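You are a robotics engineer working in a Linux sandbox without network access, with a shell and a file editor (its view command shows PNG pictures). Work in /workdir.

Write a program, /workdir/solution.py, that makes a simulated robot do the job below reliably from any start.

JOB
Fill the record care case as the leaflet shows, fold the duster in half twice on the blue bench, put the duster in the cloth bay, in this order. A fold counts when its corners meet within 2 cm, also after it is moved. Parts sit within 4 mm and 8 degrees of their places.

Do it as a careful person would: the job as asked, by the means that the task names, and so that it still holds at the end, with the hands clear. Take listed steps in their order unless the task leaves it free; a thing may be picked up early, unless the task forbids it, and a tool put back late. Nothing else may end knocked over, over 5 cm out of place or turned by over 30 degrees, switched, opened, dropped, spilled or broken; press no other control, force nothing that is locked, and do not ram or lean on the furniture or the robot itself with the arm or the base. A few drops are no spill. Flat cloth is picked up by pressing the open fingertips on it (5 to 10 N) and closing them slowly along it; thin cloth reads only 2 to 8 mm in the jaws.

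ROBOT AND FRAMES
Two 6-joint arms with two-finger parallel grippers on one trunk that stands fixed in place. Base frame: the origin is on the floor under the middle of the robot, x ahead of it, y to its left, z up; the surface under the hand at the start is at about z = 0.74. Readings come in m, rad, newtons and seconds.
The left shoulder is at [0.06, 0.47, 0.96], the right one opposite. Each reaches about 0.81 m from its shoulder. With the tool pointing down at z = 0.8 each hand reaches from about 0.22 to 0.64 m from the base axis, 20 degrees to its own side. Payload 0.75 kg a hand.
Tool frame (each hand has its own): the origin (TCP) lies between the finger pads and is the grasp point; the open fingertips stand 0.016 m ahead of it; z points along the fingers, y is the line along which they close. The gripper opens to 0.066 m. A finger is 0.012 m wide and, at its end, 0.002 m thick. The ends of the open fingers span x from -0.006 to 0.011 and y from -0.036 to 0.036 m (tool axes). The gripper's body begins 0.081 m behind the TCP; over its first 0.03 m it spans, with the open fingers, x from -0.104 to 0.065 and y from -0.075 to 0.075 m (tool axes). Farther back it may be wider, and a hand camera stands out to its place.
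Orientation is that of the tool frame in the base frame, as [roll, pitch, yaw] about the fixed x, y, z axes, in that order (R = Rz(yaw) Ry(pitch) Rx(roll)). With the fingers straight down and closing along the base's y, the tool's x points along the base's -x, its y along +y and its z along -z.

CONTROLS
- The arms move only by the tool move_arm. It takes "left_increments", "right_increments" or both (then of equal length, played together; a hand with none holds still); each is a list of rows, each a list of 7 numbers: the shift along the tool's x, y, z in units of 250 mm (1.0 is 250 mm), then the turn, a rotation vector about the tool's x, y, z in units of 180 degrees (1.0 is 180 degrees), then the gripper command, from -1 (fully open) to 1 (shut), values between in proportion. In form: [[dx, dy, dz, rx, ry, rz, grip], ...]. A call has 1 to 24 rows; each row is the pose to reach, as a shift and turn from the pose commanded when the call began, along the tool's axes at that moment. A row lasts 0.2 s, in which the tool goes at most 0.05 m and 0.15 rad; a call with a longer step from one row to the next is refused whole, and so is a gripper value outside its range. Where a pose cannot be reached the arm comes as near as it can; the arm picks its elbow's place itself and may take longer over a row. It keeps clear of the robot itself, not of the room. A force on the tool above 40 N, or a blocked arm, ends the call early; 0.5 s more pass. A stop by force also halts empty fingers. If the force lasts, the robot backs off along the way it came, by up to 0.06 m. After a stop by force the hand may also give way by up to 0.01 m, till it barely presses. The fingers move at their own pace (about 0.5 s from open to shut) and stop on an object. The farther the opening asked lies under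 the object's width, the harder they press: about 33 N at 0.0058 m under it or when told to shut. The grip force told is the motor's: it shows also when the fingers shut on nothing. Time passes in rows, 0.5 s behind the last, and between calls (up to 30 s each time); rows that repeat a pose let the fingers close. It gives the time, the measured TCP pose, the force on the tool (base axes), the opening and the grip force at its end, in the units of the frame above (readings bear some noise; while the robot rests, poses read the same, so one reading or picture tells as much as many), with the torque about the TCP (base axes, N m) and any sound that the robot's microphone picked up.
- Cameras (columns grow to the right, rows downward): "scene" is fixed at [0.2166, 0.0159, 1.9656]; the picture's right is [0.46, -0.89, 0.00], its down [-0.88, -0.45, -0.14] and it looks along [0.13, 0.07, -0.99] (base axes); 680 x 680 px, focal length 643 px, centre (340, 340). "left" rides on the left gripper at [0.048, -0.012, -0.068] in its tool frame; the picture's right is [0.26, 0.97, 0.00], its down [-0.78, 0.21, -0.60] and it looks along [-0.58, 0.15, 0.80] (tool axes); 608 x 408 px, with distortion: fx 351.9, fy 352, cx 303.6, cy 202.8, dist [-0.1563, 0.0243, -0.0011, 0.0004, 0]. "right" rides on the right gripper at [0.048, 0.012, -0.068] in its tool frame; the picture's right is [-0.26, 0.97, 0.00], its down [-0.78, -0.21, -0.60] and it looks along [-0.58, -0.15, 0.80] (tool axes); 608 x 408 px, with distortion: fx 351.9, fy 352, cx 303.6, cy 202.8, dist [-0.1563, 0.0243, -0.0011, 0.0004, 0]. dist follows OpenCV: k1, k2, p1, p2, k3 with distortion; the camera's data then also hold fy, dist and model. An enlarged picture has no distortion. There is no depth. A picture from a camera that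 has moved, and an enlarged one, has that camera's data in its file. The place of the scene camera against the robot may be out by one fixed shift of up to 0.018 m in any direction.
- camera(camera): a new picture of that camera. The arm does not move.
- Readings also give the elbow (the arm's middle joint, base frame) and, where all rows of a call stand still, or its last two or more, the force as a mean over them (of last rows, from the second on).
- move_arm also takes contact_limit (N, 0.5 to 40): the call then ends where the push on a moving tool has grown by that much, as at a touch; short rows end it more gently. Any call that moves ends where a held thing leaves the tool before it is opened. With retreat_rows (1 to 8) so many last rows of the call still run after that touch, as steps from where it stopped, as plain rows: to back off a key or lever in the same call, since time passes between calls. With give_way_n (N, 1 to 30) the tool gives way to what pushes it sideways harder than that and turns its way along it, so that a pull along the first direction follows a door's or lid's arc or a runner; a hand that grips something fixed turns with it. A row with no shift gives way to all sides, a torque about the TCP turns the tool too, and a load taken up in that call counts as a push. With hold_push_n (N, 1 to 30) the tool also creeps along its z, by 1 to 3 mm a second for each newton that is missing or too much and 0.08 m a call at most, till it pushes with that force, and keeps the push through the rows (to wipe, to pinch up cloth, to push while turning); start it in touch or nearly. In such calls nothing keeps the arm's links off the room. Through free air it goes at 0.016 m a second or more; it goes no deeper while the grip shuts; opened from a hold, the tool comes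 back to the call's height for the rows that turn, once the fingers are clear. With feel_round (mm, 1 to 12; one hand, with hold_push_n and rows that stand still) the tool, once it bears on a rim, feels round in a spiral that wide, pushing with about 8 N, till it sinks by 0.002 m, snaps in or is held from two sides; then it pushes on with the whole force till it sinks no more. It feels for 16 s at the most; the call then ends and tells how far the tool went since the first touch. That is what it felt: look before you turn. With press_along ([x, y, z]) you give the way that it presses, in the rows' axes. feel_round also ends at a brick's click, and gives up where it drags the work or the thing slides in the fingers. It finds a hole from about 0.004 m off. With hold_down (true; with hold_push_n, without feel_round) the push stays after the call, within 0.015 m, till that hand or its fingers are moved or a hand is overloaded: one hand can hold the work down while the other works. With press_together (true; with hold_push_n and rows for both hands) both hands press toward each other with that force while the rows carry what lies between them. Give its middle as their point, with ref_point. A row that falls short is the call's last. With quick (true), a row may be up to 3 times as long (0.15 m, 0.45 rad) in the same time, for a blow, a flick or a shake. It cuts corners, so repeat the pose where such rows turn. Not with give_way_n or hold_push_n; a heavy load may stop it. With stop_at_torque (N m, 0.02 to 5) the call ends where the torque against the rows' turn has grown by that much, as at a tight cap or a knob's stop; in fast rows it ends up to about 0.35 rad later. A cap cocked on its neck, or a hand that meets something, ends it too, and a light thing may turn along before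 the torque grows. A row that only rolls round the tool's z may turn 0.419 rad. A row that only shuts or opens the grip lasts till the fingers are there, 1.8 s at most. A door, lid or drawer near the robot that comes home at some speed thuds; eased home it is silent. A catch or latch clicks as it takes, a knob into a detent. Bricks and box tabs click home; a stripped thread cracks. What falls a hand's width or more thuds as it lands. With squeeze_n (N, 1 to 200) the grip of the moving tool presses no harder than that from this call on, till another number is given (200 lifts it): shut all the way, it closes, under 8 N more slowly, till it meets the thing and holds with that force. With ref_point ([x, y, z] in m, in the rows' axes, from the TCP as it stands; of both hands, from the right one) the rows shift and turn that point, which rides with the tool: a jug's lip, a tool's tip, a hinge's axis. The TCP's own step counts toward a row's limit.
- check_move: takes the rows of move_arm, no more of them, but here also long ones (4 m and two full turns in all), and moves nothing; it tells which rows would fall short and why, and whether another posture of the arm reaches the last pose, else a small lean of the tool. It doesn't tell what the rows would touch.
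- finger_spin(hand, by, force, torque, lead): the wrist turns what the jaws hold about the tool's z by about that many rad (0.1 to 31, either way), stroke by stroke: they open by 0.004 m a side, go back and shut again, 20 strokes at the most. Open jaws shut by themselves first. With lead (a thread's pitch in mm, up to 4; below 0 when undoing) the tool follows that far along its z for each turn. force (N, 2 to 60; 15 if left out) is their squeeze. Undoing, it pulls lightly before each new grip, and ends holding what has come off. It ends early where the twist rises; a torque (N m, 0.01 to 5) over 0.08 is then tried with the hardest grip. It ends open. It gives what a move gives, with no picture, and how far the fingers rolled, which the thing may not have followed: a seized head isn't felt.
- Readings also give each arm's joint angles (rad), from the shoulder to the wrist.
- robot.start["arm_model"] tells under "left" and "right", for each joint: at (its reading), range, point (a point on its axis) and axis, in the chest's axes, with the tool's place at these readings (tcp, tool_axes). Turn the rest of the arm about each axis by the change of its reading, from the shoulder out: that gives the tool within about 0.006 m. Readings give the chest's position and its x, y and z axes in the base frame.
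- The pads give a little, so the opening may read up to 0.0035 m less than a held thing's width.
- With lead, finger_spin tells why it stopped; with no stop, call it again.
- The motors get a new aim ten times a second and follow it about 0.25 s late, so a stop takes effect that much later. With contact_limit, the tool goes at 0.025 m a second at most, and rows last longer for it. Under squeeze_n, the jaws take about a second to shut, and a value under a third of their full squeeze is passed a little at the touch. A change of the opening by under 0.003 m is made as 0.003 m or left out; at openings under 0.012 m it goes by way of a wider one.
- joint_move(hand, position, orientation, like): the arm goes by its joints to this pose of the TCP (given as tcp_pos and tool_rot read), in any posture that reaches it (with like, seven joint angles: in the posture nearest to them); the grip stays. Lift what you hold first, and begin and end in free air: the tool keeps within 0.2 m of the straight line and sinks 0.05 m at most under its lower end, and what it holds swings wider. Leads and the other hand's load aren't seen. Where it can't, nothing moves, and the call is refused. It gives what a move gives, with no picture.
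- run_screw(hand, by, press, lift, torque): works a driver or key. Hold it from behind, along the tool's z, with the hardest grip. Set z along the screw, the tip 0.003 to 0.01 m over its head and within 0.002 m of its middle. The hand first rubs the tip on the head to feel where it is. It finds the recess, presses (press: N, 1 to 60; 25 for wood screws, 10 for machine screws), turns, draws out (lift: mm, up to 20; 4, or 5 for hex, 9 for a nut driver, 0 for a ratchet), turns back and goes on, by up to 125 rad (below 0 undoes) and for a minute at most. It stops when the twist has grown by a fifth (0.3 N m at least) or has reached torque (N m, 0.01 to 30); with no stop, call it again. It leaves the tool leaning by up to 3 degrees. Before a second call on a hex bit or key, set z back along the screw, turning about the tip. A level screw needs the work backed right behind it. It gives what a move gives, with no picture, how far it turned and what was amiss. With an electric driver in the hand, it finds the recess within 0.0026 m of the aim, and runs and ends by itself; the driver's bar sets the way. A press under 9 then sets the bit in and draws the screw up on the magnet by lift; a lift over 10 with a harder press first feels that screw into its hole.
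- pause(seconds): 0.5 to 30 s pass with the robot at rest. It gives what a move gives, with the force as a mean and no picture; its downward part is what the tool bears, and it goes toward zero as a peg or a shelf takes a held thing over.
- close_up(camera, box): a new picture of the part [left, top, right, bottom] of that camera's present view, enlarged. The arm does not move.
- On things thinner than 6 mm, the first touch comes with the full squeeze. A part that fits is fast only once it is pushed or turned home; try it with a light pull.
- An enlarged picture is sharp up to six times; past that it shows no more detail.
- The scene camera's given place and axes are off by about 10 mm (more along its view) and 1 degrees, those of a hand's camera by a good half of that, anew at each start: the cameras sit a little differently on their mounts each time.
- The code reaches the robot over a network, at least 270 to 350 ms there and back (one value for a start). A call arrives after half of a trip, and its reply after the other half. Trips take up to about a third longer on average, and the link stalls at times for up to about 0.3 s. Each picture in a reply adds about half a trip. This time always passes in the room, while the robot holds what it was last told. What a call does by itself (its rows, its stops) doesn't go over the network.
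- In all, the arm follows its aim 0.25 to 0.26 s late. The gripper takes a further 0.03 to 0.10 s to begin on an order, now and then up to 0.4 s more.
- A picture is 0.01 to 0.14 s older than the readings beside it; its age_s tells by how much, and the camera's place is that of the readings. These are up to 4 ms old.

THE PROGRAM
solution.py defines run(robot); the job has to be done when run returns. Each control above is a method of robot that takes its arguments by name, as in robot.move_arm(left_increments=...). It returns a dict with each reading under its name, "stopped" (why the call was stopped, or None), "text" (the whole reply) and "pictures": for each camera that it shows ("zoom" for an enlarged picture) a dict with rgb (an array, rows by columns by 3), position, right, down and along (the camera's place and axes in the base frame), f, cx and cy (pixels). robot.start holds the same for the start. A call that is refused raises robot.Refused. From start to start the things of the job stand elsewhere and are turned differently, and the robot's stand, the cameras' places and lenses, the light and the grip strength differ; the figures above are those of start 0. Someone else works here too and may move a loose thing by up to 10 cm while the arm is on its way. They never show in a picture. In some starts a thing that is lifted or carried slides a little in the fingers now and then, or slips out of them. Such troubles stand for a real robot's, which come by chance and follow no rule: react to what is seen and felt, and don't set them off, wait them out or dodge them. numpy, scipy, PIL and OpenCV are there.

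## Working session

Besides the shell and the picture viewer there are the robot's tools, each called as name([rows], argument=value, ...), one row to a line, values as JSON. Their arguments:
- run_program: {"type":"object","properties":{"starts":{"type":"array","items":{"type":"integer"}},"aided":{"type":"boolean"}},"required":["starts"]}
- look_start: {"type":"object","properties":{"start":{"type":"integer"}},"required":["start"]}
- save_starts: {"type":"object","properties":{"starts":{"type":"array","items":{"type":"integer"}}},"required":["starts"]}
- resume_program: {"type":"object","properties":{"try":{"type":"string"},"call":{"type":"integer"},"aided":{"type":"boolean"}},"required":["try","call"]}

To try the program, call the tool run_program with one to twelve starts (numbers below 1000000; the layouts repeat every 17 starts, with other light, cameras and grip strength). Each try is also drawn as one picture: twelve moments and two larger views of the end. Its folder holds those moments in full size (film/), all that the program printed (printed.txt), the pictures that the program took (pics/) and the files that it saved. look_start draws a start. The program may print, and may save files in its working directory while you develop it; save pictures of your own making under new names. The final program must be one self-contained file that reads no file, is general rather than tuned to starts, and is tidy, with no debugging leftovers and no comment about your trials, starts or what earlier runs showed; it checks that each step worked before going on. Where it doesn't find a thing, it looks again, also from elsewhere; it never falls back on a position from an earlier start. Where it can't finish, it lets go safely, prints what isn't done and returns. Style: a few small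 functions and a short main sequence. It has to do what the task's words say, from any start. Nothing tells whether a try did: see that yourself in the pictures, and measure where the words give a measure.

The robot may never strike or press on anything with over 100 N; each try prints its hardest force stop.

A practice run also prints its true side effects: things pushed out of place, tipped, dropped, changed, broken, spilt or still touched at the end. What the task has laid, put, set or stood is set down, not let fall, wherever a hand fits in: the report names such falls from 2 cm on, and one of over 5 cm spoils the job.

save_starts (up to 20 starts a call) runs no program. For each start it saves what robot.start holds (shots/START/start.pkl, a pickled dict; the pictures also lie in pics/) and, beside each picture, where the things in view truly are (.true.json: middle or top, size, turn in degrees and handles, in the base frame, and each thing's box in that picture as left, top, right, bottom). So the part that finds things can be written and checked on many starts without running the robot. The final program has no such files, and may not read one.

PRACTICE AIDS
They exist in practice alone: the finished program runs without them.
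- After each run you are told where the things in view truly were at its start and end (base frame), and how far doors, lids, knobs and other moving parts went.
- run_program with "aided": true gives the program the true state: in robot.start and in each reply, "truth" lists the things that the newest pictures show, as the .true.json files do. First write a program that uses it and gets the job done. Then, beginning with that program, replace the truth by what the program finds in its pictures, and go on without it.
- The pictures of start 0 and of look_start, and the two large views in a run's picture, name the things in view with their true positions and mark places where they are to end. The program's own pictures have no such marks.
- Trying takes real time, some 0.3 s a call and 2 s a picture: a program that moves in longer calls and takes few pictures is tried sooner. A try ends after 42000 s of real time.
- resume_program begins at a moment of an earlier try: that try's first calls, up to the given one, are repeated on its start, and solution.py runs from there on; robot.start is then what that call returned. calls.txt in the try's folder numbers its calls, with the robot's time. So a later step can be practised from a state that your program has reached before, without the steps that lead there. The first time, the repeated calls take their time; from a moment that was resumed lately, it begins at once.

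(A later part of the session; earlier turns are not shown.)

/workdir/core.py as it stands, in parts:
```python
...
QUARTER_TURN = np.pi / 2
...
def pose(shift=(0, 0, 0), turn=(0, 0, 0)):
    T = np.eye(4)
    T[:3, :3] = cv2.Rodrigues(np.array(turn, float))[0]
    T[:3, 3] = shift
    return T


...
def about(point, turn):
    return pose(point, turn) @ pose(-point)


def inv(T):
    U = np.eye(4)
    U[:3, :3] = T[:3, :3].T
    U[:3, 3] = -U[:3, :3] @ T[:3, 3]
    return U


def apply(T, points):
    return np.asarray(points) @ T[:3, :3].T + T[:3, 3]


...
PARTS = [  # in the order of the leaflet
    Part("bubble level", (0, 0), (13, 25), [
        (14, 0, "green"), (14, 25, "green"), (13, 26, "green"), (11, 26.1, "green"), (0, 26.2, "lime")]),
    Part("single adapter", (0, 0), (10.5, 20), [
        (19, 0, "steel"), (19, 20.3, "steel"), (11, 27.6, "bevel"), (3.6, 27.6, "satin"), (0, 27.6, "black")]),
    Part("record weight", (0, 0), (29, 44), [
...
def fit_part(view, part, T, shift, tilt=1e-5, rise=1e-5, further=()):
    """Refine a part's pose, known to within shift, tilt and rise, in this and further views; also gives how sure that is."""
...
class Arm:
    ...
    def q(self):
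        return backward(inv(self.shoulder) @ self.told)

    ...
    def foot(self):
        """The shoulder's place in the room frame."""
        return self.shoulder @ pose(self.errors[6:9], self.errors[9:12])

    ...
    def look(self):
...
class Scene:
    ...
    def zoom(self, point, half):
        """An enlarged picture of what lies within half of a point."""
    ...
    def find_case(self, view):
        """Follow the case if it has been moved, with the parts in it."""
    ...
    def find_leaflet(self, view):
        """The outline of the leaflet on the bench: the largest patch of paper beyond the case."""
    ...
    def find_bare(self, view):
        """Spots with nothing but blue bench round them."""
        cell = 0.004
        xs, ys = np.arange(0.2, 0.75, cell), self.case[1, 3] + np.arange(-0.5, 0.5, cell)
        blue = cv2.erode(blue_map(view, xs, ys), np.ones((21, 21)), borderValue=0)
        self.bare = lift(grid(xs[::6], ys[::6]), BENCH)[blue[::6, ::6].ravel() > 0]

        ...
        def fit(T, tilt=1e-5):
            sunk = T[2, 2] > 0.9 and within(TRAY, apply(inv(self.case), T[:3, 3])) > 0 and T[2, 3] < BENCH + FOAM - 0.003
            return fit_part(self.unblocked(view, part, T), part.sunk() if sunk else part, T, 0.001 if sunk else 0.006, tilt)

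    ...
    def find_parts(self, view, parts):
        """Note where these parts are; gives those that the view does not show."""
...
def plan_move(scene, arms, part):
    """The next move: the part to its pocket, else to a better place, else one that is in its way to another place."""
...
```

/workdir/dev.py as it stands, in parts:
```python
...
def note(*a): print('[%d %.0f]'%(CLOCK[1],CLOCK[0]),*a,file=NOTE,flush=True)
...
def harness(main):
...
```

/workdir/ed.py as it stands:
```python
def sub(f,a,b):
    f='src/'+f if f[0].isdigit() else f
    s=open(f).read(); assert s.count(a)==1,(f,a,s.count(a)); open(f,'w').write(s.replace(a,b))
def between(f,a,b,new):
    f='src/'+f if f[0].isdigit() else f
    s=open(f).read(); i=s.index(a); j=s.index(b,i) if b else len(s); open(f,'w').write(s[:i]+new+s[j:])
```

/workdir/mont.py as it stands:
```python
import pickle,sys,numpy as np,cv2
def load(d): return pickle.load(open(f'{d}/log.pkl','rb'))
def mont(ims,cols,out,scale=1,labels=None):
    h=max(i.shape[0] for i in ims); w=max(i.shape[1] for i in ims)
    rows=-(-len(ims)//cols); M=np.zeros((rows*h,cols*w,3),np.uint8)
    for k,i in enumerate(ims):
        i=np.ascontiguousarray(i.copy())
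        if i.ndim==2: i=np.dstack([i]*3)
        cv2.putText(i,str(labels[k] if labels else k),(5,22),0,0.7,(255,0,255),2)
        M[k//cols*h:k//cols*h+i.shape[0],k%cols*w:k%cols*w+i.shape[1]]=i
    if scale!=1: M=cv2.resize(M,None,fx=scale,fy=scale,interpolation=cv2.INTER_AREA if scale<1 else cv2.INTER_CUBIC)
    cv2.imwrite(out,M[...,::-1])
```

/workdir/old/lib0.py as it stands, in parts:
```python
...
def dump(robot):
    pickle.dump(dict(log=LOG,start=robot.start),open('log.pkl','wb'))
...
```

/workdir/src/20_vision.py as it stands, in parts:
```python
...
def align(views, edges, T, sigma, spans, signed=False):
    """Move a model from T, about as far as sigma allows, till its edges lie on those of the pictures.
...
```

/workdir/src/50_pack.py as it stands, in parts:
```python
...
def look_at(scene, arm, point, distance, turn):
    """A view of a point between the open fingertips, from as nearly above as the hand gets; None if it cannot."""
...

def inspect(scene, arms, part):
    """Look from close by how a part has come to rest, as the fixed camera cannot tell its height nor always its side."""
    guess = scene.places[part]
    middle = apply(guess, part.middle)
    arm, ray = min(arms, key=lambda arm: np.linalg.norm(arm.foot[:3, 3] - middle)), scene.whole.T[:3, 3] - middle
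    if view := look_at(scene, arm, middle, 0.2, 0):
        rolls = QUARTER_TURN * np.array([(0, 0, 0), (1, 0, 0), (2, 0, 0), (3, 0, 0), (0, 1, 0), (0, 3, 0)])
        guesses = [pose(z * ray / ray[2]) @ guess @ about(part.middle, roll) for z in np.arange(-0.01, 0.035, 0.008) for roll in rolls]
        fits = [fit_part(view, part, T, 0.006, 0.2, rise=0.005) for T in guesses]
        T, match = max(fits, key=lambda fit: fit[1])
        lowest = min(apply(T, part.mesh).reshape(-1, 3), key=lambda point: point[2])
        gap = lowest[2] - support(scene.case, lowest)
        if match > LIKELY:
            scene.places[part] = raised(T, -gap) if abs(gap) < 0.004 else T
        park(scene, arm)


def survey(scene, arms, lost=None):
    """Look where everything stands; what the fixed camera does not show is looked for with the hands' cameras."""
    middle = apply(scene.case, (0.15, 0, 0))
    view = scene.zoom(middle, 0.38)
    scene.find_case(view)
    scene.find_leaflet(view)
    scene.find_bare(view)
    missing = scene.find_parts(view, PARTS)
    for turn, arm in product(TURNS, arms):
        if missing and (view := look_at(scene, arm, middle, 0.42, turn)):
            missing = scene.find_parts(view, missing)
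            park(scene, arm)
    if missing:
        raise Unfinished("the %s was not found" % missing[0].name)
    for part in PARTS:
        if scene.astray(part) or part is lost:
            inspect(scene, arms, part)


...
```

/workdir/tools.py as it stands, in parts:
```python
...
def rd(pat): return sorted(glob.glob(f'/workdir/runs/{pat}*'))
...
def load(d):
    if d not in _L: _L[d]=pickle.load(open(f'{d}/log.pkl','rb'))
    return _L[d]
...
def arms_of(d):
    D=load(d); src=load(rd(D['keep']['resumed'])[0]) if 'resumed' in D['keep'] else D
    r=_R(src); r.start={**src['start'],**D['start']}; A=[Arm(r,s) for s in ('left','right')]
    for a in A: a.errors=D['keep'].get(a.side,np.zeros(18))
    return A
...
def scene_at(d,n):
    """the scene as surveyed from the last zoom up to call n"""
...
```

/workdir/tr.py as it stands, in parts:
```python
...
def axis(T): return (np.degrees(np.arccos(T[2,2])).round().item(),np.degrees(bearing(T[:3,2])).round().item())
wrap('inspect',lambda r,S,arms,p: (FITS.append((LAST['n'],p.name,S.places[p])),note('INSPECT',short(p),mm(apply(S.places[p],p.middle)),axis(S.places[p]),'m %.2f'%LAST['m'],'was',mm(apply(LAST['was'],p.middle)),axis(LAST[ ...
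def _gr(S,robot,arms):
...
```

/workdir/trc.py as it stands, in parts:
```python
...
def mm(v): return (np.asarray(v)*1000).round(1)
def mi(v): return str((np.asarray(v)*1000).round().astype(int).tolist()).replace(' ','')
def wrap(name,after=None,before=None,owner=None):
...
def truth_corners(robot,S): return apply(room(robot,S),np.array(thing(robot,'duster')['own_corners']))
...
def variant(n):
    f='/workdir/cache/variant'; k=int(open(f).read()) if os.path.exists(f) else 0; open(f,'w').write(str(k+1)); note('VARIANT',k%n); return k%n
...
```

```bash
cd /workdir
cat > t61.py <<'E'
from tools import *
import time
cases=pickle.load(open('cache/insp.pkl','rb'))
rolls = QUARTER_TURN * np.array([(0, 0, 0), (1, 0, 0), (2, 0, 0), (3, 0, 0), (0, 1, 0), (0, 3, 0)])
def rest(view,zoom,part,guess):
    middle=apply(guess,part.middle); ray=zoom.T[:3,3]-middle; out=[]
    for roll in rolls:
        guesses=[pose(z*ray/ray[2])@about(middle,(0,0,yaw))@guess@about(part.middle,roll) for z in np.arange(-0.016,0.035,0.008) for yaw in (0,-0.3,0.3)]
        fits=[fit_part(view,part,T,0.006,0.2,0.005,[zoom]) for T in guesses]
        T,m=max(fits,key=lambda f:f[1]); T2,m2=fit_part(view,part,T,0.003,0.1,0.003,[zoom])
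        out.append((T2,m2) if m2>m else (T,m))
    return out
R=[]
for d,n,name,Z,H,g,true,old,case in cases:
    p=[q for q in PARTS if q.name==name][0]; t=time.time(); out=rest(H,Z,p,g); T,m=max(out,key=lambda f:f[1]); R.append(T)
    print(d[:3]+d[9:],n,name[:12],'old',((old-true)*1000).round(),'new',((apply(T,p.middle)-true)*1000).round(),' '.join('%d:%.2f'%(np.degrees(np.arccos(np.clip(T[2,2],-1,1))),m) for T,m in out),'%.0fs'%(time.time()-t))
pickle.dump(R,open('cache/insp_out.pkl','wb'))
E
python3 t61.py
```

```text
142100 165 spare stylus old [ 1. -1.  0.] new [ 0. -1.  0.] 90:1.55 177:1.00 89:0.92 1:0.94 94:0.94 85:0.99 3s
142100 281 stylus fluid old [2. 1. 0.] new [1. 1. 0.] 88:1.54 163:0.74 98:0.78 21:0.46 76:0.45 101:0.42 4s
142100 336 wash bottle old [ 0. -1.  0.] new [-0. -1.  0.] 89:1.77 166:0.48 71:0.54 13:0.42 118:0.43 65:0.44 5s
142101 85 single adapt old [ 226. -192.  -19.] new [ 233. -198.  -31.] 66:1.11 154:0.74 112:0.58 15:0.49 88:0.50 92:0.64 3s
142101 341 wash bottle old [1. 0. 0.] new [ 1.  0. -0.] 90:1.58 161:0.35 69:0.52 17:0.45 100:0.41 74:0.21 5s
142101 610 wash bottle old [1. 0. 0.] new [ 1.  0. -1.] 89:1.63 170:0.37 66:0.49 1:0.49 100:0.32 69:0.42 5s
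142101 864 wash bottle old [ 4. -1.  0.] new [ 4. -1. -1.] 89:1.61 169:0.43 69:0.42 4:0.51 97:0.40 91:0.35 4s
142101 1036 wash bottle old [-1. -1.  0.] new [-1. -1. -0.] 72:1.75 150:0.42 91:0.53 17:0.52 117:0.34 75:0.44 5s
142101 1220 wash bottle old [-1. -1.  0.] new [-1. -1. -0.] 90:1.45 165:0.44 67:0.53 15:0.46 84:0.57 75:0.47 5s
142102 238 record brush old [-2. -0.  2.] new [-0. -0.  1.] 8:1.32 88:1.47 171:0.99 86:1.09 74:0.81 106:0.75 4s
142102 436 record brush old [-8.  5. 27.] new [-0.  0.  1.] 8:1.19 88:1.47 165:1.02 91:1.06 93:0.77 89:0.75 4s
142103 152 spare stylus old [-3.  1. -3.] new [-3.  0. -0.] 12:1.58 78:0.84 160:0.79 72:0.99 81:0.74 99:1.01 3s
142103 276 stylus brush old [1. 0. 0.] new [ 1.  0. -0.] 90:1.33 128:0.91 79:0.97 51:0.81 120:0.77 106:0.58 3s
142103 336 wash bottle old [-0.  0. -4.] new [-0. -0.  1.] 75:1.71 162:0.43 90:0.55 17:0.60 94:0.44 87:0.37 5s
144116 188 record brush old [-0. -0.  1.] new [-0. -0.  1.] 17:1.52 94:1.35 166:0.95 87:1.32 100:0.84 80:0.90 4s
144117 210 record brush old [1. 0. 1.] new [ 1. -0.  2.] 2:1.55 94:1.38 178:1.13 86:1.37 64:1.08 92:0.90 4s
146130 88 single adapt old [-0. -0. -0.] new [-0. -0.  1.] 0:1.61 91:0.65 178:0.77 99:0.64 82:0.70 107:0.62 3s
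150149 85 single adapt old [-0.  1.  0.] new [-1.  1.  1.] 0:1.57 73:0.78 170:0.78 87:0.68 73:0.68 106:0.63 3s
150153 117 record weigh old [3. 0. 0.] new [ 2. -0. -3.] 0:1.34 83:0.70 156:0.71 82:0.71 74:0.69 79:0.74 4s
150156 216 record brush old [-4.  2. 14.] new [-0. -0.  1.] 3:1.53 92:1.33 176:1.01 88:1.27 80:1.02 91:0.91 4s
150156 235 record brush old [-4.  3. 14.] new [0. 1. 1.] 2:1.54 93:1.34 177:1.00 87:1.30 83:1.03 89:0.92 4s
150156 251 record brush old [-4.  3. 16.] new [0. 0. 1.] 2:1.52 93:1.37 177:0.98 87:1.30 77:1.00 95:0.91 4s
150156 270 record brush old [-3.  3. 10.] new [-1.  1.  0.] 2:1.48 81:1.32 177:0.99 87:1.30 82:1.03 90:0.91 4s
152171 123 record weigh old [1. 0. 0.] new [-1.  0.  1.] 2:1.21 72:0.62 179:0.51 72:0.74 77:0.69 85:0.71 4s
152175 215 record brush old [-4.  3. 12.] new [0. 1. 0.] 12:1.63 107:1.44 151:0.95 72:1.31 80:0.68 82:0.65 4s
152175 231 record brush old [ 0.  1. -1.] new [-0.  1.  0.] 14:1.60 108:1.42 152:0.96 72:1.31 102:0.63 74:0.70 4s
153180 192 record brush old [1. 1. 5.] new [0. 0. 1.] 16:1.55 93:1.29 159:0.94 67:1.26 93:0.69 76:0.87 4s
153186 166 record brush old [-1. -1.  2.] new [ 1. -0.  1.] 3:1.67 92:1.38 177:1.04 87:1.37 51:1.14 93:0.75 4s
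```

```bash
cd /workdir && python3 - <<'E'
from ed import *
between('50_pack.py','def inspect(','        lowest =','''def inspect(scene, arms, part, wide):
    """Look from close by how a part has come to rest, as the wide view alone cannot tell its height nor always its side."""
    guess = scene.places[part]
    middle = apply(guess, part.middle)
    arm, ray = min(arms, key=lambda arm: np.linalg.norm(arm.foot[:3, 3] - middle)), wide.T[:3, 3] - middle
    if view := look_at(scene, arm, middle, 0.2, 0):
        rolls = QUARTER_TURN * np.array([(0, 0, 0), (1, 0, 0), (2, 0, 0), (3, 0, 0), (0, 1, 0), (0, 3, 0)])
        guesses = [pose(z * ray / ray[2]) @ about(middle, (0, 0, yaw)) @ guess @ about(part.middle, roll)
                   for z, yaw, roll in product(np.arange(-0.016, 0.035, 0.008), (0, -0.3, 0.3), rolls)]
        T, match = max((fit_part(view, part, T, 0.006, 0.2, 0.005, [wide]) for T in guesses), key=lambda fit: fit[1])
        T = fit_part(view, part, T, 0.003, 0.1, 0.003, [wide])[0]
''')
sub('50_pack.py','''    view = scene.zoom(middle, 0.38)
    scene.find_case(view)
    scene.find_leaflet(view)
    scene.find_bare(view)
    missing = scene.find_parts(view, PARTS)''','''    wide = scene.zoom(middle, 0.38)
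    scene.find_case(wide)
    scene.find_leaflet(wide)
    scene.find_bare(wide)
    missing = scene.find_parts(wide, PARTS)''')
sub('50_pack.py','inspect(scene, arms, part)\n','inspect(scene, arms, part, wide)\n')
sub('tr.py',"wrap('inspect',lambda r,S,arms,p:","wrap('inspect',lambda r,S,arms,p,w:")
sub('tr.py',"before=lambda S,arms,p: LAST.update(was","before=lambda S,arms,p,w: LAST.update(was")
E
grep -n "align\|fit_part" tr.py dev.py | cut -c1-200
cat > e69.py <<'E'

SECOND_FOLD=SECOND_FOLD._replace(pushes=(25,14))
def brief(S,label,*arms):
    S.zoom(apply(S.case,(0.03,0.3,0)),0.18); c=apply(inv(S.case),truth_corners(S.robot,S))[:,:2]
    for a in arms: a.look()
    note('PEEK',label,[(a.side[0],mm(a.opening).item(),round(a.force[2].item())) for a in arms],'far',mi(c[0]),mi(c[3]-c[0]),'near',mi(c[1]),mi(c[2]-c[1]))
wrap('pinch',lambda r,S,t,o,p,c=0: o>0.042 and brief(S,'shut',*t))
def _ft(S,arms):
    global SECOND_FOLD
    SECOND_FOLD=SECOND_FOLD._replace(insets=[(0.0145,0.0197),(0.0145,0.0045)][variant(2)])
wrap('fold_twice',before=_ft)
wrap('stow',lambda r,S,arms: note('DONE'))
run=harness(run)
E
echo 0 > cache/variant; ./build.sh tr.py trc.py e69.py
cat > t62.py <<'E'
from tools import *
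cases=pickle.load(open('cache/insp.pkl','rb')); R=pickle.load(open('cache/insp_out.pkl','rb'))
for (d,n,name,Z,H,g,true,old,case),T in list(zip(cases,R))[-4:]:
    d=rd(d)[0]; S,V=scene_at(d,n); A=arms_of(d); p=[q for q in PARTS if q.name==name][0]; S.places[p]=T
    try: m=plan_move(S,A,p); print(n,m.part.name,m.put.__name__,m.grasp.arm.side,round(m.cost,2),m.grasp.T[2,:3],m.grasp.opening)
    except Unfinished as e: print(n,e)
E
python3 t62.py
```

```text
tr.py:26:wrap('fit_part',_fp)
tr.py:42:    s=fit_part(view,part.sunk(),home,0.001,0.02,rise=0.0005); ps=[fit_part(view,part.sunk(),raised(home,z),0.002,0.1,rise=0.002) for z in (0.004,0.008,DEPTH)]; p=max(ps,key=lambda f:f[1])
215 record brush insert right 1.32 [-0.0126  0.2188 -0.9757] 0.038
231 record brush insert right 1.39 [-0.0137  0.2444 -0.9696] 0.038
192 record brush insert right 0.99 [-0.28   -0.0159 -0.9599] 0.038
166 record brush set_down left 1.67 [-0.4515  0.0535 -0.8907] 0.043
```

```bash
cd /workdir && sed -n 22,27p tr.py | cut -c1-200
```

```text
def tiltof(T): return np.degrees(np.arccos(np.clip(abs(T[2,2]),0,1))).round(1)
wrap('plan_move',lambda r,S,arms,p: note('PLAN',short(r.part),r.put.__name__,r.grasp.arm.side,'cost %.2f'%r.cost,'tilt',tiltof(r.grasp.T),'at',mm(S.places[r.part][:2,3]),'to',mm(r.goal[:3,3]),'q',np.d
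def _fp(r,v,p,T,*a,**k):
    LAST['m']=max(r[1],LAST.get('m',0)) if LAST.get('n')==v.n else r[1]; LAST['n']=v.n
wrap('fit_part',_fp)
wrap('see_part',lambda r,S,a,p,g: (FITS.append((LAST['n'],p.name,r)),note(' see_part',mm((r-g)[:3,3]),'m %.2f'%LAST['m'],*terr(a,p,r))))
```

run_program(starts=[180,186,187,188,189,190,191,192,193,194,195,196], aided=true)

```text
start 180: the program ran to its end; ended at 1222 s after 453 calls; force stops 0; side effects: none; picture: runs/154_start180/film.png
truly, at the start (base frame, m): wash bottle middle [0.626, -0.09, 0.788], turned -96.0 degrees; stylus fluid bottle middle [0.606, -0.249, 0.771], turned -94.0 degrees; stylus brush middle [0.486, -0.365, 0.761], turned -86.0 degrees; record weight middle [0.555, -0.09, 0.762], turned -82.0 degrees; single adapter middle [0.629, -0.157, 0.754], turned -88.0 degrees; bubble level middle [0.549, -0.235, 0.753], turned -74.0 degrees; record brush middle [0.542, 0.041, 0.755], turned -88.0 degrees; spare stylus pod middle [0.611, -0.318, 0.756], turned -96.0 degrees; duster middle [0.47, 0.271, 0.742], its own corners [[0.301, 0.39, 0.741], [0.341, 0.115, 0.741], [0.637, 0.146, 0.741], [0.594, 0.438, 0.741]], 98% lying open; blue bench top [0.625, 0.1, 0.74], turned -90.0 degrees; cloth bay top [0.4, -0.071, 0.746], turned -90.0 degrees; record care case middle [0.4, -0.155, 0.755], turned -90.0 degrees
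truly, at the end (base frame, m): wash bottle middle [0.465, -0.203, 0.794], turned -45.0 degrees; stylus fluid bottle middle [0.465, -0.258, 0.777], turned -123.0 degrees; stylus brush middle [0.465, -0.31, 0.767], turned -85.0 degrees; record weight middle [0.398, -0.205, 0.768], turned -53.0 degrees; single adapter middle [0.398, -0.265, 0.76], turned -29.0 degrees; bubble level middle [0.399, -0.315, 0.759], turned 17.0 degrees; record brush middle [0.332, -0.225, 0.761], turned -90.0 degrees; spare stylus pod middle [0.332, -0.31, 0.762], turned 0.0 degrees; duster middle [0.383, -0.063, 0.75], its own corners [[0.463, 0.0, 0.747], [0.441, 0.016, 0.749], [0.441, 0.016, 0.748], [0.442, 0.017, 0.747]], 26% lying open; blue bench top [0.625, 0.1, 0.74], turned -90.0 degrees; cloth bay top [0.399, -0.072, 0.746], turned -90.0 degrees

start 186: the program ran to its end; ended at 1165 s after 473 calls; force stops 0; side effects: none; picture: runs/154_start186/film.png
truly, at the start (base frame, m): wash bottle middle [0.649, -0.145, 0.788], turned -81.0 degrees; stylus fluid bottle middle [0.598, -0.219, 0.771], turned -103.0 degrees; stylus brush middle [0.595, -0.339, 0.761], turned -55.0 degrees; record weight middle [0.63, -0.061, 0.762], turned -107.0 degrees; single adapter middle [0.55, -0.142, 0.754], turned -84.0 degrees; bubble level middle [0.562, -0.269, 0.753], turned -77.0 degrees; record brush middle [0.574, 0.05, 0.755], turned -65.0 degrees; spare stylus pod middle [0.635, -0.287, 0.756], turned -115.0 degrees; duster middle [0.47, 0.271, 0.742], its own corners [[0.301, 0.39, 0.741], [0.341, 0.115, 0.741], [0.637, 0.146, 0.741], [0.594, 0.438, 0.741]], 98% lying open; blue bench top [0.625, 0.1, 0.74], turned -90.0 degrees; cloth bay top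 [0.4, -0.071, 0.746], turned -90.0 degrees; record care case middle [0.4, -0.155, 0.755], turned -90.0 degrees
truly, at the end (base frame, m): wash bottle middle [0.468, -0.201, 0.794], turned -22.0 degrees; stylus fluid bottle middle [0.469, -0.256, 0.777], turned -117.0 degrees; stylus brush middle [0.469, -0.308, 0.767], turned 35.0 degrees; record weight middle [0.401, -0.205, 0.768], turned -75.0 degrees; single adapter middle [0.401, -0.264, 0.76], turned 45.0 degrees; bubble level middle [0.403, -0.313, 0.759], turned -16.0 degrees; record brush middle [0.336, -0.225, 0.761], turned -90.0 degrees; spare stylus pod middle [0.336, -0.309, 0.762], turned -178.0 degrees; duster middle [0.387, -0.063, 0.75], its own corners [[0.466, 0.0, 0.747], [0.448, 0.001, 0.75], [0.449, 0.011, 0.749], [0.463, 0.011, 0.747]], 27% lying open; blue bench top [0.625, 0.1, 0.74], turned -90.0 degrees; cloth bay top [0.401, -0.071, 0.746], turned -90.0 degrees

start 187: the program ran to its end; ended at 1011 s after 426 calls; force stops 0; side effects: none; picture: runs/154_start187/film.png
truly, at the start (base frame, m): wash bottle middle [0.678, -0.133, 0.788], turned -106.0 degrees; stylus fluid bottle middle [0.601, -0.178, 0.771], turned -86.0 degrees; stylus brush middle [0.559, -0.227, 0.761], turned -109.0 degrees; record weight middle [0.553, -0.098, 0.762], turned -86.0 degrees; single adapter middle [0.544, -0.159, 0.754], turned -90.0 degrees; bubble level middle [0.65, -0.189, 0.753], turned -57.0 degrees; record brush middle [0.554, 0.023, 0.755], turned -112.0 degrees; spare stylus pod middle [0.63, -0.328, 0.756], turned -48.0 degrees; duster middle [0.47, 0.271, 0.742], its own corners [[0.301, 0.39, 0.741], [0.341, 0.115, 0.741], [0.637, 0.146, 0.741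], [0.594, 0.438, 0.741]], 98% lying open; blue bench top [0.625, 0.1, 0.74], turned -90.0 degrees; cloth bay top [0.4, -0.071, 0.746], turned -90.0 degrees
truly, at the end (base frame, m): wash bottle middle [0.467, -0.2, 0.794], turned -151.0 degrees; stylus fluid bottle middle [0.468, -0.257, 0.777], turned -116.0 degrees; stylus brush middle [0.467, -0.309, 0.767], turned -32.0 degrees; record weight middle [0.4, -0.204, 0.768], turned -86.0 degrees; single adapter middle [0.402, -0.264, 0.76], turned -18.0 degrees; bubble level middle [0.401, -0.312, 0.759], turned -147.0 degrees; record brush middle [0.334, -0.225, 0.761], turned -90.0 degrees; spare stylus pod middle [0.336, -0.308, 0.762], turned -180.0 degrees; duster middle [0.333, 0.141, 0.746], its own corners [[0.295, 0.245, 0.741], [0.271, 0.218, 0.741], [0.227, 0.151, 0.738], [0.226, 0.125, 0.737]], 31% lying open; blue bench top [0.625, 0.1, 0.74], turned -90.0 degrees; cloth bay top [0.401, -0.071, 0.746], turned -90.0 degrees
Stopped: the duster's outline was not found. Not done: fold the duster twice; put the duster in its bay.

start 188: the program ran to its end; ended at 1052 s after 444 calls; force stops 0; side effects: none; picture: runs/154_start188/film.png
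truly, at the start (base frame, m): wash bottle middle [0.651, -0.145, 0.788], turned -109.0 degrees; stylus fluid bottle middle [0.596, -0.24, 0.771], turned -86.0 degrees; stylus brush middle [0.539, -0.373, 0.761], turned -102.0 degrees; record weight middle [0.619, -0.073, 0.762], turned -94.0 degrees; single adapter middle [0.542, -0.129, 0.754], turned -108.0 degrees; bubble level middle [0.643, -0.209, 0.753], turned -93.0 degrees; record brush middle [0.581, 0.018, 0.755], turned -45.0 degrees; spare stylus pod middle [0.547, -0.258, 0.756], turned -78.0 degrees; duster middle [0.47, 0.271, 0.742], its own corners [[0.301, 0.39, 0.741], [0.341, 0.115, 0.741], [0.637, 0.146, 0.741], [0.594, 0.438, 0.741]], 98% lying open; blue bench top [0.625, 0.1, 0.74], turned -90.0 degrees; cloth bay top [0.4, -0.071, 0.746], turned -90.0 degrees; record care case middle [0.4, -0.155, 0.755], turned -90.0 degrees
truly, at the end (base frame, m): wash bottle middle [0.467, -0.201, 0.794], turned -151.0 degrees; stylus fluid bottle middle [0.467, -0.257, 0.777], turned -101.0 degrees; stylus brush middle [0.466, -0.308, 0.767], turned 19.0 degrees; record weight middle [0.399, -0.204, 0.768], turned -64.0 degrees; single adapter middle [0.399, -0.264, 0.76], turned -47.0 degrees; bubble level middle [0.401, -0.312, 0.759], turned 147.0 degrees; record brush middle [0.333, -0.224, 0.761], turned -90.0 degrees; spare stylus pod middle [0.334, -0.309, 0.762], turned -1.0 degrees; duster middle [0.399, -0.071, 0.748], its own corners [[0.474, -0.006, 0.747], [0.472, -0.003, 0.75], [0.471, 0.0, 0.748], [0.469, 0.0, 0.747]], 26% lying open; blue bench top [0.625, 0.1, 0.74], turned -90.0 degrees; cloth bay top [0.4, -0.071, 0.746], turned -90.0 degrees

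start 189: the program ran to its end; ended at 1070 s after 444 calls; force stops 0; side effects: none; picture: runs/154_start189/film.png
truly, at the start (base frame, m): wash bottle middle [0.595, -0.103, 0.788], turned -98.0 degrees; stylus fluid bottle middle [0.651, -0.128, 0.771], turned -69.0 degrees; stylus brush middle [0.581, -0.349, 0.761], turned -61.0 degrees; record weight middle [0.64, -0.028, 0.762], turned -97.0 degrees; single adapter middle [0.561, -0.18, 0.754], turned -74.0 degrees; bubble level middle [0.638, -0.187, 0.753], turned -108.0 degrees; record brush middle [0.568, 0.007, 0.755], turned -88.0 degrees; spare stylus pod middle [0.586, -0.261, 0.756], turned -70.0 degrees; duster middle [0.47, 0.271, 0.742], its own corners [[0.301, 0.39, 0.741], [0.341, 0.115, 0.741], [0.637, 0.146, 0.741], [0.594, 0.438, 0.741]], 98% lying open; blue bench top [0.625, 0.1, 0.74], turned -90.0 degrees; cloth bay top [0.4, -0.071, 0.746], turned -90.0 degrees; record care case middle [0.4, -0.155, 0.755], turned -90.0 degrees
truly, at the end (base frame, m): wash bottle middle [0.466, -0.2, 0.794], turned -98.0 degrees; stylus fluid bottle middle [0.467, -0.257, 0.777], turned -129.0 degrees; stylus brush middle [0.467, -0.308, 0.767], turned -17.0 degrees; record weight middle [0.4, -0.205, 0.768], turned -97.0 degrees; single adapter middle [0.4, -0.264, 0.76], turned -14.0 degrees; bubble level middle [0.401, -0.312, 0.759], turned 132.0 degrees; record brush middle [0.335, -0.224, 0.761], turned -90.0 degrees; spare stylus pod middle [0.334, -0.308, 0.762], turned 0.0 degrees; duster middle [0.391, -0.062, 0.754], its own corners [[0.445, 0.009, 0.747], [0.455, 0.006, 0.75], [0.454, 0.017, 0.748], [0.45, 0.016, 0.747]], 24% lying open; blue bench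 top [0.625, 0.1, 0.74], turned -90.0 degrees; cloth bay top [0.4, -0.071, 0.746], turned -90.0 degrees

start 190: the program ran to its end; ended at 973 s after 397 calls; force stops 0; side effects: none; picture: runs/154_start190/film.png
truly, at the start (base frame, m): wash bottle middle [0.613, -0.144, 0.788], turned -91.0 degrees; stylus fluid bottle middle [0.612, -0.245, 0.771], turned -79.0 degrees; stylus brush middle [0.549, -0.333, 0.761], turned -105.0 degrees; record weight middle [0.571, -0.071, 0.762], turned -89.0 degrees; single adapter middle [0.557, -0.194, 0.754], turned -79.0 degrees; bubble level middle [0.56, -0.271, 0.753], turned -114.0 degrees; record brush middle [0.599, 0.037, 0.755], turned -92.0 degrees; spare stylus pod middle [0.618, -0.326, 0.756], turned -89.0 degrees; duster middle [0.47, 0.271, 0.742], its own corners [[0.301, 0.39, 0.741], [0.341, 0.115, 0.741], [0.637, 0.146, 0.741], [0.594, 0.438, 0.741]], 98% lying open; blue bench top [0.625, 0.1, 0.74], turned -90.0 degrees; cloth bay top [0.4, -0.071, 0.746], turned -90.0 degrees; record care case middle [0.4, -0.155, 0.755], turned -90.0 degrees
truly, at the end (base frame, m): wash bottle middle [0.466, -0.202, 0.794], turned -46.0 degrees; stylus fluid bottle middle [0.466, -0.257, 0.777], turned -79.0 degrees; stylus brush middle [0.466, -0.31, 0.767], turned -11.0 degrees; record weight middle [0.399, -0.204, 0.768], turned -59.0 degrees; single adapter middle [0.401, -0.263, 0.76], turned 9.0 degrees; bubble level middle [0.4, -0.313, 0.759], turned -25.0 degrees; record brush middle [0.335, -0.224, 0.761], turned 90.0 degrees; spare stylus pod middle [0.335, -0.308, 0.762], turned -180.0 degrees; duster middle [0.329, 0.129, 0.745], its own corners [[0.267, 0.218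, 0.741], [0.268, 0.219, 0.742], [0.217, 0.119, 0.732], [0.223, 0.103, 0.734]], 30% lying open; blue bench top [0.625, 0.1, 0.74], turned -90.0 degrees; cloth bay top [0.4, -0.071, 0.746], turned -90.0 degrees
Stopped: the duster's outline was not found. Not done: fold the duster twice; put the duster in its bay.

start 191: the program ran to its end; ended at 1096 s after 434 calls; force stops 0; side effects: none; picture: runs/154_start191/film.png
truly, at the start (base frame, m): wash bottle middle [0.652, -0.155, 0.788], turned -71.0 degrees; stylus fluid bottle middle [0.706, -0.163, 0.771], turned -68.0 degrees; stylus brush middle [0.587, -0.321, 0.761], turned -76.0 degrees; record weight middle [0.635, -0.062, 0.762], turned -55.0 degrees; single adapter middle [0.554, -0.172, 0.754], turned -95.0 degrees; bubble level middle [0.549, -0.273, 0.753], turned -105.0 degrees; record brush middle [0.542, -0.004, 0.755], turned -98.0 degrees; spare stylus pod middle [0.63, -0.255, 0.756], turned -56.0 degrees; duster middle [0.47, 0.271, 0.742], its own corners [[0.301, 0.39, 0.741], [0.341, 0.115, 0.741], [0.637, 0.146, 0.741], [0.594, 0.438, 0.741]], 98% lying open; blue bench top [0.625, 0.1, 0.74], turned -90.0 degrees; cloth bay top [0.4, -0.071, 0.746], turned -90.0 degrees
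truly, at the end (base frame, m): wash bottle middle [0.465, -0.2, 0.794], turned 4.0 degrees; stylus fluid bottle middle [0.466, -0.256, 0.777], turned 22.0 degrees; stylus brush middle [0.467, -0.309, 0.767], turned 44.0 degrees; record weight middle [0.401, -0.203, 0.768], turned -24.0 degrees; single adapter middle [0.4, -0.263, 0.76], turned -20.0 degrees; bubble level middle [0.399, -0.313, 0.759], turned -45.0 degrees; record brush middle [0.334, -0.225, 0.761], turned -90.0 degrees; spare stylus pod middle [0.334, -0.309, 0.762], turned -180.0 degrees; duster middle [0.325, 0.121, 0.745], its own corners [[0.271, 0.225, 0.741], [0.27, 0.217, 0.742], [0.218, 0.077, 0.724], [0.218, 0.074, 0.724]], 34% lying open; blue bench top [0.625, 0.1, 0.74], turned -90.0 degrees; cloth bay top [0.4, -0.071, 0.746], turned -90.0 degrees
Stopped: the duster's outline was not found. Not done: fold the duster twice; put the duster in its bay.

start 192: the program ran to its end; ended at 1065 s after 447 calls; force stops 0; side effects: none; picture: runs/154_start192/film.png
truly, at the start (base frame, m): wash bottle middle [0.644, -0.158, 0.788], turned -56.0 degrees; stylus fluid bottle middle [0.667, -0.229, 0.771], turned -64.0 degrees; stylus brush middle [0.55, -0.337, 0.761], turned -75.0 degrees; record weight middle [0.561, -0.075, 0.762], turned -99.0 degrees; single adapter middle [0.563, -0.152, 0.754], turned -68.0 degrees; bubble level middle [0.612, -0.238, 0.753], turned -85.0 degrees; record brush middle [0.574, 0.059, 0.755], turned -74.0 degrees; spare stylus pod middle [0.642, -0.331, 0.756], turned -52.0 degrees; duster middle [0.47, 0.271, 0.742], its own corners [[0.301, 0.39, 0.741], [0.341, 0.115, 0.741], [0.637, 0.146, 0.741], [0.594, 0.438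, 0.741]], 98% lying open; blue bench top [0.625, 0.1, 0.74], turned -90.0 degrees; cloth bay top [0.4, -0.071, 0.746], turned -90.0 degrees; record care case middle [0.4, -0.155, 0.755], turned -90.0 degrees
truly, at the end (base frame, m): wash bottle middle [0.467, -0.2, 0.794], turned -100.0 degrees; stylus fluid bottle middle [0.468, -0.257, 0.777], turned -124.0 degrees; stylus brush middle [0.467, -0.308, 0.767], turned 14.0 degrees; record weight middle [0.4, -0.203, 0.768], turned -68.0 degrees; single adapter middle [0.401, -0.263, 0.76], turned -23.0 degrees; bubble level middle [0.401, -0.313, 0.759], turned 158.0 degrees; record brush middle [0.335, -0.225, 0.761], turned -90.0 degrees; spare stylus pod middle [0.335, -0.309, 0.762], turned -180.0 degrees; duster middle [0.405, -0.073, 0.749], its own corners [[0.483, -0.013, 0.747], [0.48, -0.008, 0.75], [0.481, -0.008, 0.748], [0.482, -0.009, 0.747]], 26% lying open; blue bench top [0.625, 0.1, 0.74], turned -90.0 degrees; cloth bay top [0.401, -0.071, 0.746], turned -90.0 degrees

start 193: the program ran to its end; ended at 1093 s after 442 calls; force stops 0; side effects: none; picture: runs/154_start193/film.png
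truly, at the start (base frame, m): wash bottle middle [0.654, -0.119, 0.788], turned -104.0 degrees; stylus fluid bottle middle [0.691, -0.204, 0.771], turned -108.0 degrees; stylus brush middle [0.551, -0.305, 0.761], turned -102.0 degrees; record weight middle [0.633, -0.049, 0.762], turned -87.0 degrees; single adapter middle [0.566, -0.147, 0.754], turned -69.0 degrees; bubble level middle [0.608, -0.239, 0.753], turned -111.0 degrees; record brush middle [0.545, -0.042, 0.755], turned -100.0 degrees; spare stylus pod middle [0.548, -0.225, 0.756], turned -54.0 degrees; duster middle [0.47, 0.271, 0.742], its own corners [[0.301, 0.39, 0.741], [0.341, 0.115, 0.741], [0.637, 0.146, 0.741], [0.594, 0.438, 0.741]], 98% lying open; blue bench top [0.625, 0.1, 0.74], turned -90.0 degrees; cloth bay top [0.4, -0.071, 0.746], turned -90.0 degrees; record care case middle [0.4, -0.155, 0.755], turned -90.0 degrees
truly, at the end (base frame, m): wash bottle middle [0.465, -0.201, 0.794], turned -1.0 degrees; stylus fluid bottle middle [0.467, -0.256, 0.777], turned -170.0 degrees; stylus brush middle [0.467, -0.309, 0.767], turned -13.0 degrees; record weight middle [0.4, -0.204, 0.768], turned -58.0 degrees; single adapter middle [0.4, -0.263, 0.76], turned -9.0 degrees; bubble level middle [0.401, -0.313, 0.759], turned 143.0 degrees; record brush middle [0.335, -0.224, 0.761], turned 90.0 degrees; spare stylus pod middle [0.335, -0.309, 0.762], turned 1.0 degrees; duster middle [0.404, -0.076, 0.749], its own corners [[0.496, -0.03, 0.758], [0.469, -0.001, 0.748], [0.469, 0.0, 0.747], [0.464, 0.003, 0.747]], 28% lying open; blue bench top [0.625, 0.1, 0.74], turned -90.0 degrees; cloth bay top [0.4, -0.071, 0.746], turned -90.0 degrees
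Stopped: the duster does not lie folded in its bay. Not done: put the duster in its bay.

start 194: the program ran to its end; ended at 1425 s after 562 calls; force stops 0; side effects: none; picture: runs/154_start194/film.png
truly, at the start (base frame, m): wash bottle middle [0.683, -0.301, 0.788], turned -70.0 degrees; stylus fluid bottle middle [0.623, -0.301, 0.771], turned -59.0 degrees; stylus brush middle [0.65, -0.492, 0.761], turned -99.0 degrees; record weight middle [0.635, -0.212, 0.762], turned -78.0 degrees; single adapter middle [0.541, -0.311, 0.754], turned -95.0 degrees; bubble level middle [0.613, -0.451, 0.753], turned -89.0 degrees; record brush middle [0.543, -0.22, 0.755], turned -88.0 degrees; spare stylus pod middle [0.684, -0.413, 0.756], turned -61.0 degrees; duster middle [0.47, 0.071, 0.742], its own corners [[0.301, 0.19, 0.741], [0.341, -0.085, 0.741], [0.637, -0.054, 0.741], [0.594, 0.238, 0.741]], 98% lying open; blue bench top [0.625, -0.1, 0.74], turned -90.0 degrees; cloth bay top [0.4, -0.271, 0.746], turned -90.0 degrees; record care case middle [0.4, -0.355, 0.755], turned -90.0 degrees
truly, at the end (base frame, m): wash bottle middle [0.468, -0.4, 0.794], turned -129.0 degrees; stylus fluid bottle middle [0.468, -0.456, 0.777], turned -42.0 degrees; stylus brush middle [0.468, -0.508, 0.767], turned 172.0 degrees; record weight middle [0.403, -0.404, 0.768], turned 14.0 degrees; single adapter middle [0.403, -0.464, 0.76], turned -154.0 degrees; bubble level middle [0.403, -0.512, 0.759], turned -148.0 degrees; record brush middle [0.335, -0.425, 0.761], turned -90.0 degrees; spare stylus pod middle [0.336, -0.51, 0.762], turned 0.0 degrees; duster middle [0.381, -0.259, 0.75], its own corners [[0.448, -0.18, 0.747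], [0.436, -0.191, 0.75], [0.431, -0.176, 0.749], [0.448, -0.18, 0.747]], 26% lying open; blue bench top [0.625, -0.1, 0.74], turned -90.0 degrees; cloth bay top [0.401, -0.271, 0.746], turned -90.0 degrees; record care case middle [0.402, -0.355, 0.755], turned -90.0 degrees
solution.py:1880: RuntimeWarning: invalid value encountered in arccos
  def axis(T): return (np.degrees(np.arccos(T[2,2])).round().item(),np.degrees(bearing(T[:3,2])).round().item())

start 195: the program ran to its end; ended at 1074 s after 443 calls; force stops 0; side effects: none; picture: runs/154_start195/film.png
truly, at the start (base frame, m): wash bottle middle [0.616, -0.142, 0.788], turned -70.0 degrees; stylus fluid bottle middle [0.6, -0.244, 0.771], turned -57.0 degrees; stylus brush middle [0.507, -0.371, 0.761], turned -93.0 degrees; record weight middle [0.55, -0.088, 0.762], turned -85.0 degrees; single adapter middle [0.551, -0.167, 0.754], turned -82.0 degrees; bubble level middle [0.548, -0.248, 0.753], turned -85.0 degrees; record brush middle [0.567, 0.009, 0.755], turned -91.0 degrees; spare stylus pod middle [0.62, -0.322, 0.756], turned -108.0 degrees; duster middle [0.47, 0.271, 0.742], its own corners [[0.301, 0.39, 0.741], [0.341, 0.115, 0.741], [0.637, 0.146, 0.741], [0.594, 0.438, 0.741]], 98% lying open; blue bench top [0.625, 0.1, 0.74], turned -90.0 degrees; cloth bay top [0.4, -0.071, 0.746], turned -90.0 degrees; record care case middle [0.4, -0.155, 0.755], turned -90.0 degrees
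truly, at the end (base frame, m): wash bottle middle [0.466, -0.202, 0.794], turned -100.0 degrees; stylus fluid bottle middle [0.465, -0.257, 0.777], turned -58.0 degrees; stylus brush middle [0.467, -0.308, 0.767], turned 56.0 degrees; record weight middle [0.401, -0.205, 0.768], turned -68.0 degrees; single adapter middle [0.399, -0.263, 0.76], turned -38.0 degrees; bubble level middle [0.4, -0.313, 0.759], turned 3.0 degrees; record brush middle [0.335, -0.225, 0.761], turned 90.0 degrees; spare stylus pod middle [0.334, -0.308, 0.762], turned 90.0 degrees; duster middle [0.403, -0.072, 0.749], its own corners [[0.486, -0.013, 0.747], [0.474, -0.005, 0.75], [0.476, -0.004, 0.748], [0.476, -0.005, 0.747]], 26% lying open; blue bench top [0.625, 0.1, 0.74], turned -90.0 degrees; cloth bay top [0.4, -0.071, 0.746], turned -90.0 degrees

start 196: the program ran to its end; ended at 1327 s after 532 calls; force stops 0; side effects: none; picture: runs/154_start196/film.png
truly, at the start (base frame, m): wash bottle middle [0.633, -0.164, 0.788], turned -69.0 degrees; stylus fluid bottle middle [0.695, -0.207, 0.771], turned -76.0 degrees; stylus brush middle [0.576, -0.209, 0.761], turned -60.0 degrees; record weight middle [0.642, -0.058, 0.762], turned -104.0 degrees; single adapter middle [0.543, -0.126, 0.754], turned -114.0 degrees; bubble level middle [0.549, -0.278, 0.753], turned -62.0 degrees; record brush middle [0.564, 0.064, 0.755], turned -78.0 degrees; spare stylus pod middle [0.644, -0.343, 0.756], turned -113.0 degrees; duster middle [0.47, 0.271, 0.742], its own corners [[0.301, 0.39, 0.741], [0.341, 0.115, 0.741], [0.637, 0.146, 0.741], [0.594, 0.438, 0.741]], 98% lying open; blue bench top [0.625, 0.1, 0.74], turned -90.0 degrees; cloth bay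 top [0.4, -0.071, 0.746], turned -90.0 degrees; record care case middle [0.4, -0.155, 0.755], turned -90.0 degrees
truly, at the end (base frame, m): wash bottle middle [0.468, -0.2, 0.794], turned -24.0 degrees; stylus fluid bottle middle [0.469, -0.255, 0.777], turned -31.0 degrees; stylus brush middle [0.469, -0.307, 0.767], turned 0.0 degrees; record weight middle [0.403, -0.202, 0.768], turned -89.0 degrees; single adapter middle [0.402, -0.262, 0.76], turned -55.0 degrees; bubble level middle [0.403, -0.312, 0.759], turned 32.0 degrees; record brush middle [0.336, -0.223, 0.761], turned -90.0 degrees; spare stylus pod middle [0.336, -0.307, 0.762], turned -179.0 degrees; duster middle [0.41, -0.081, 0.749], its own corners [[0.496, -0.03, 0.747], [0.49, -0.022, 0.75], [0.492, -0.023, 0.748], [0.491, -0.023, 0.747]], 26% lying open; blue bench top [0.625, 0.1, 0.74], turned -90.0 degrees; cloth bay top [0.401, -0.07, 0.746], turned -90.0 degrees
```

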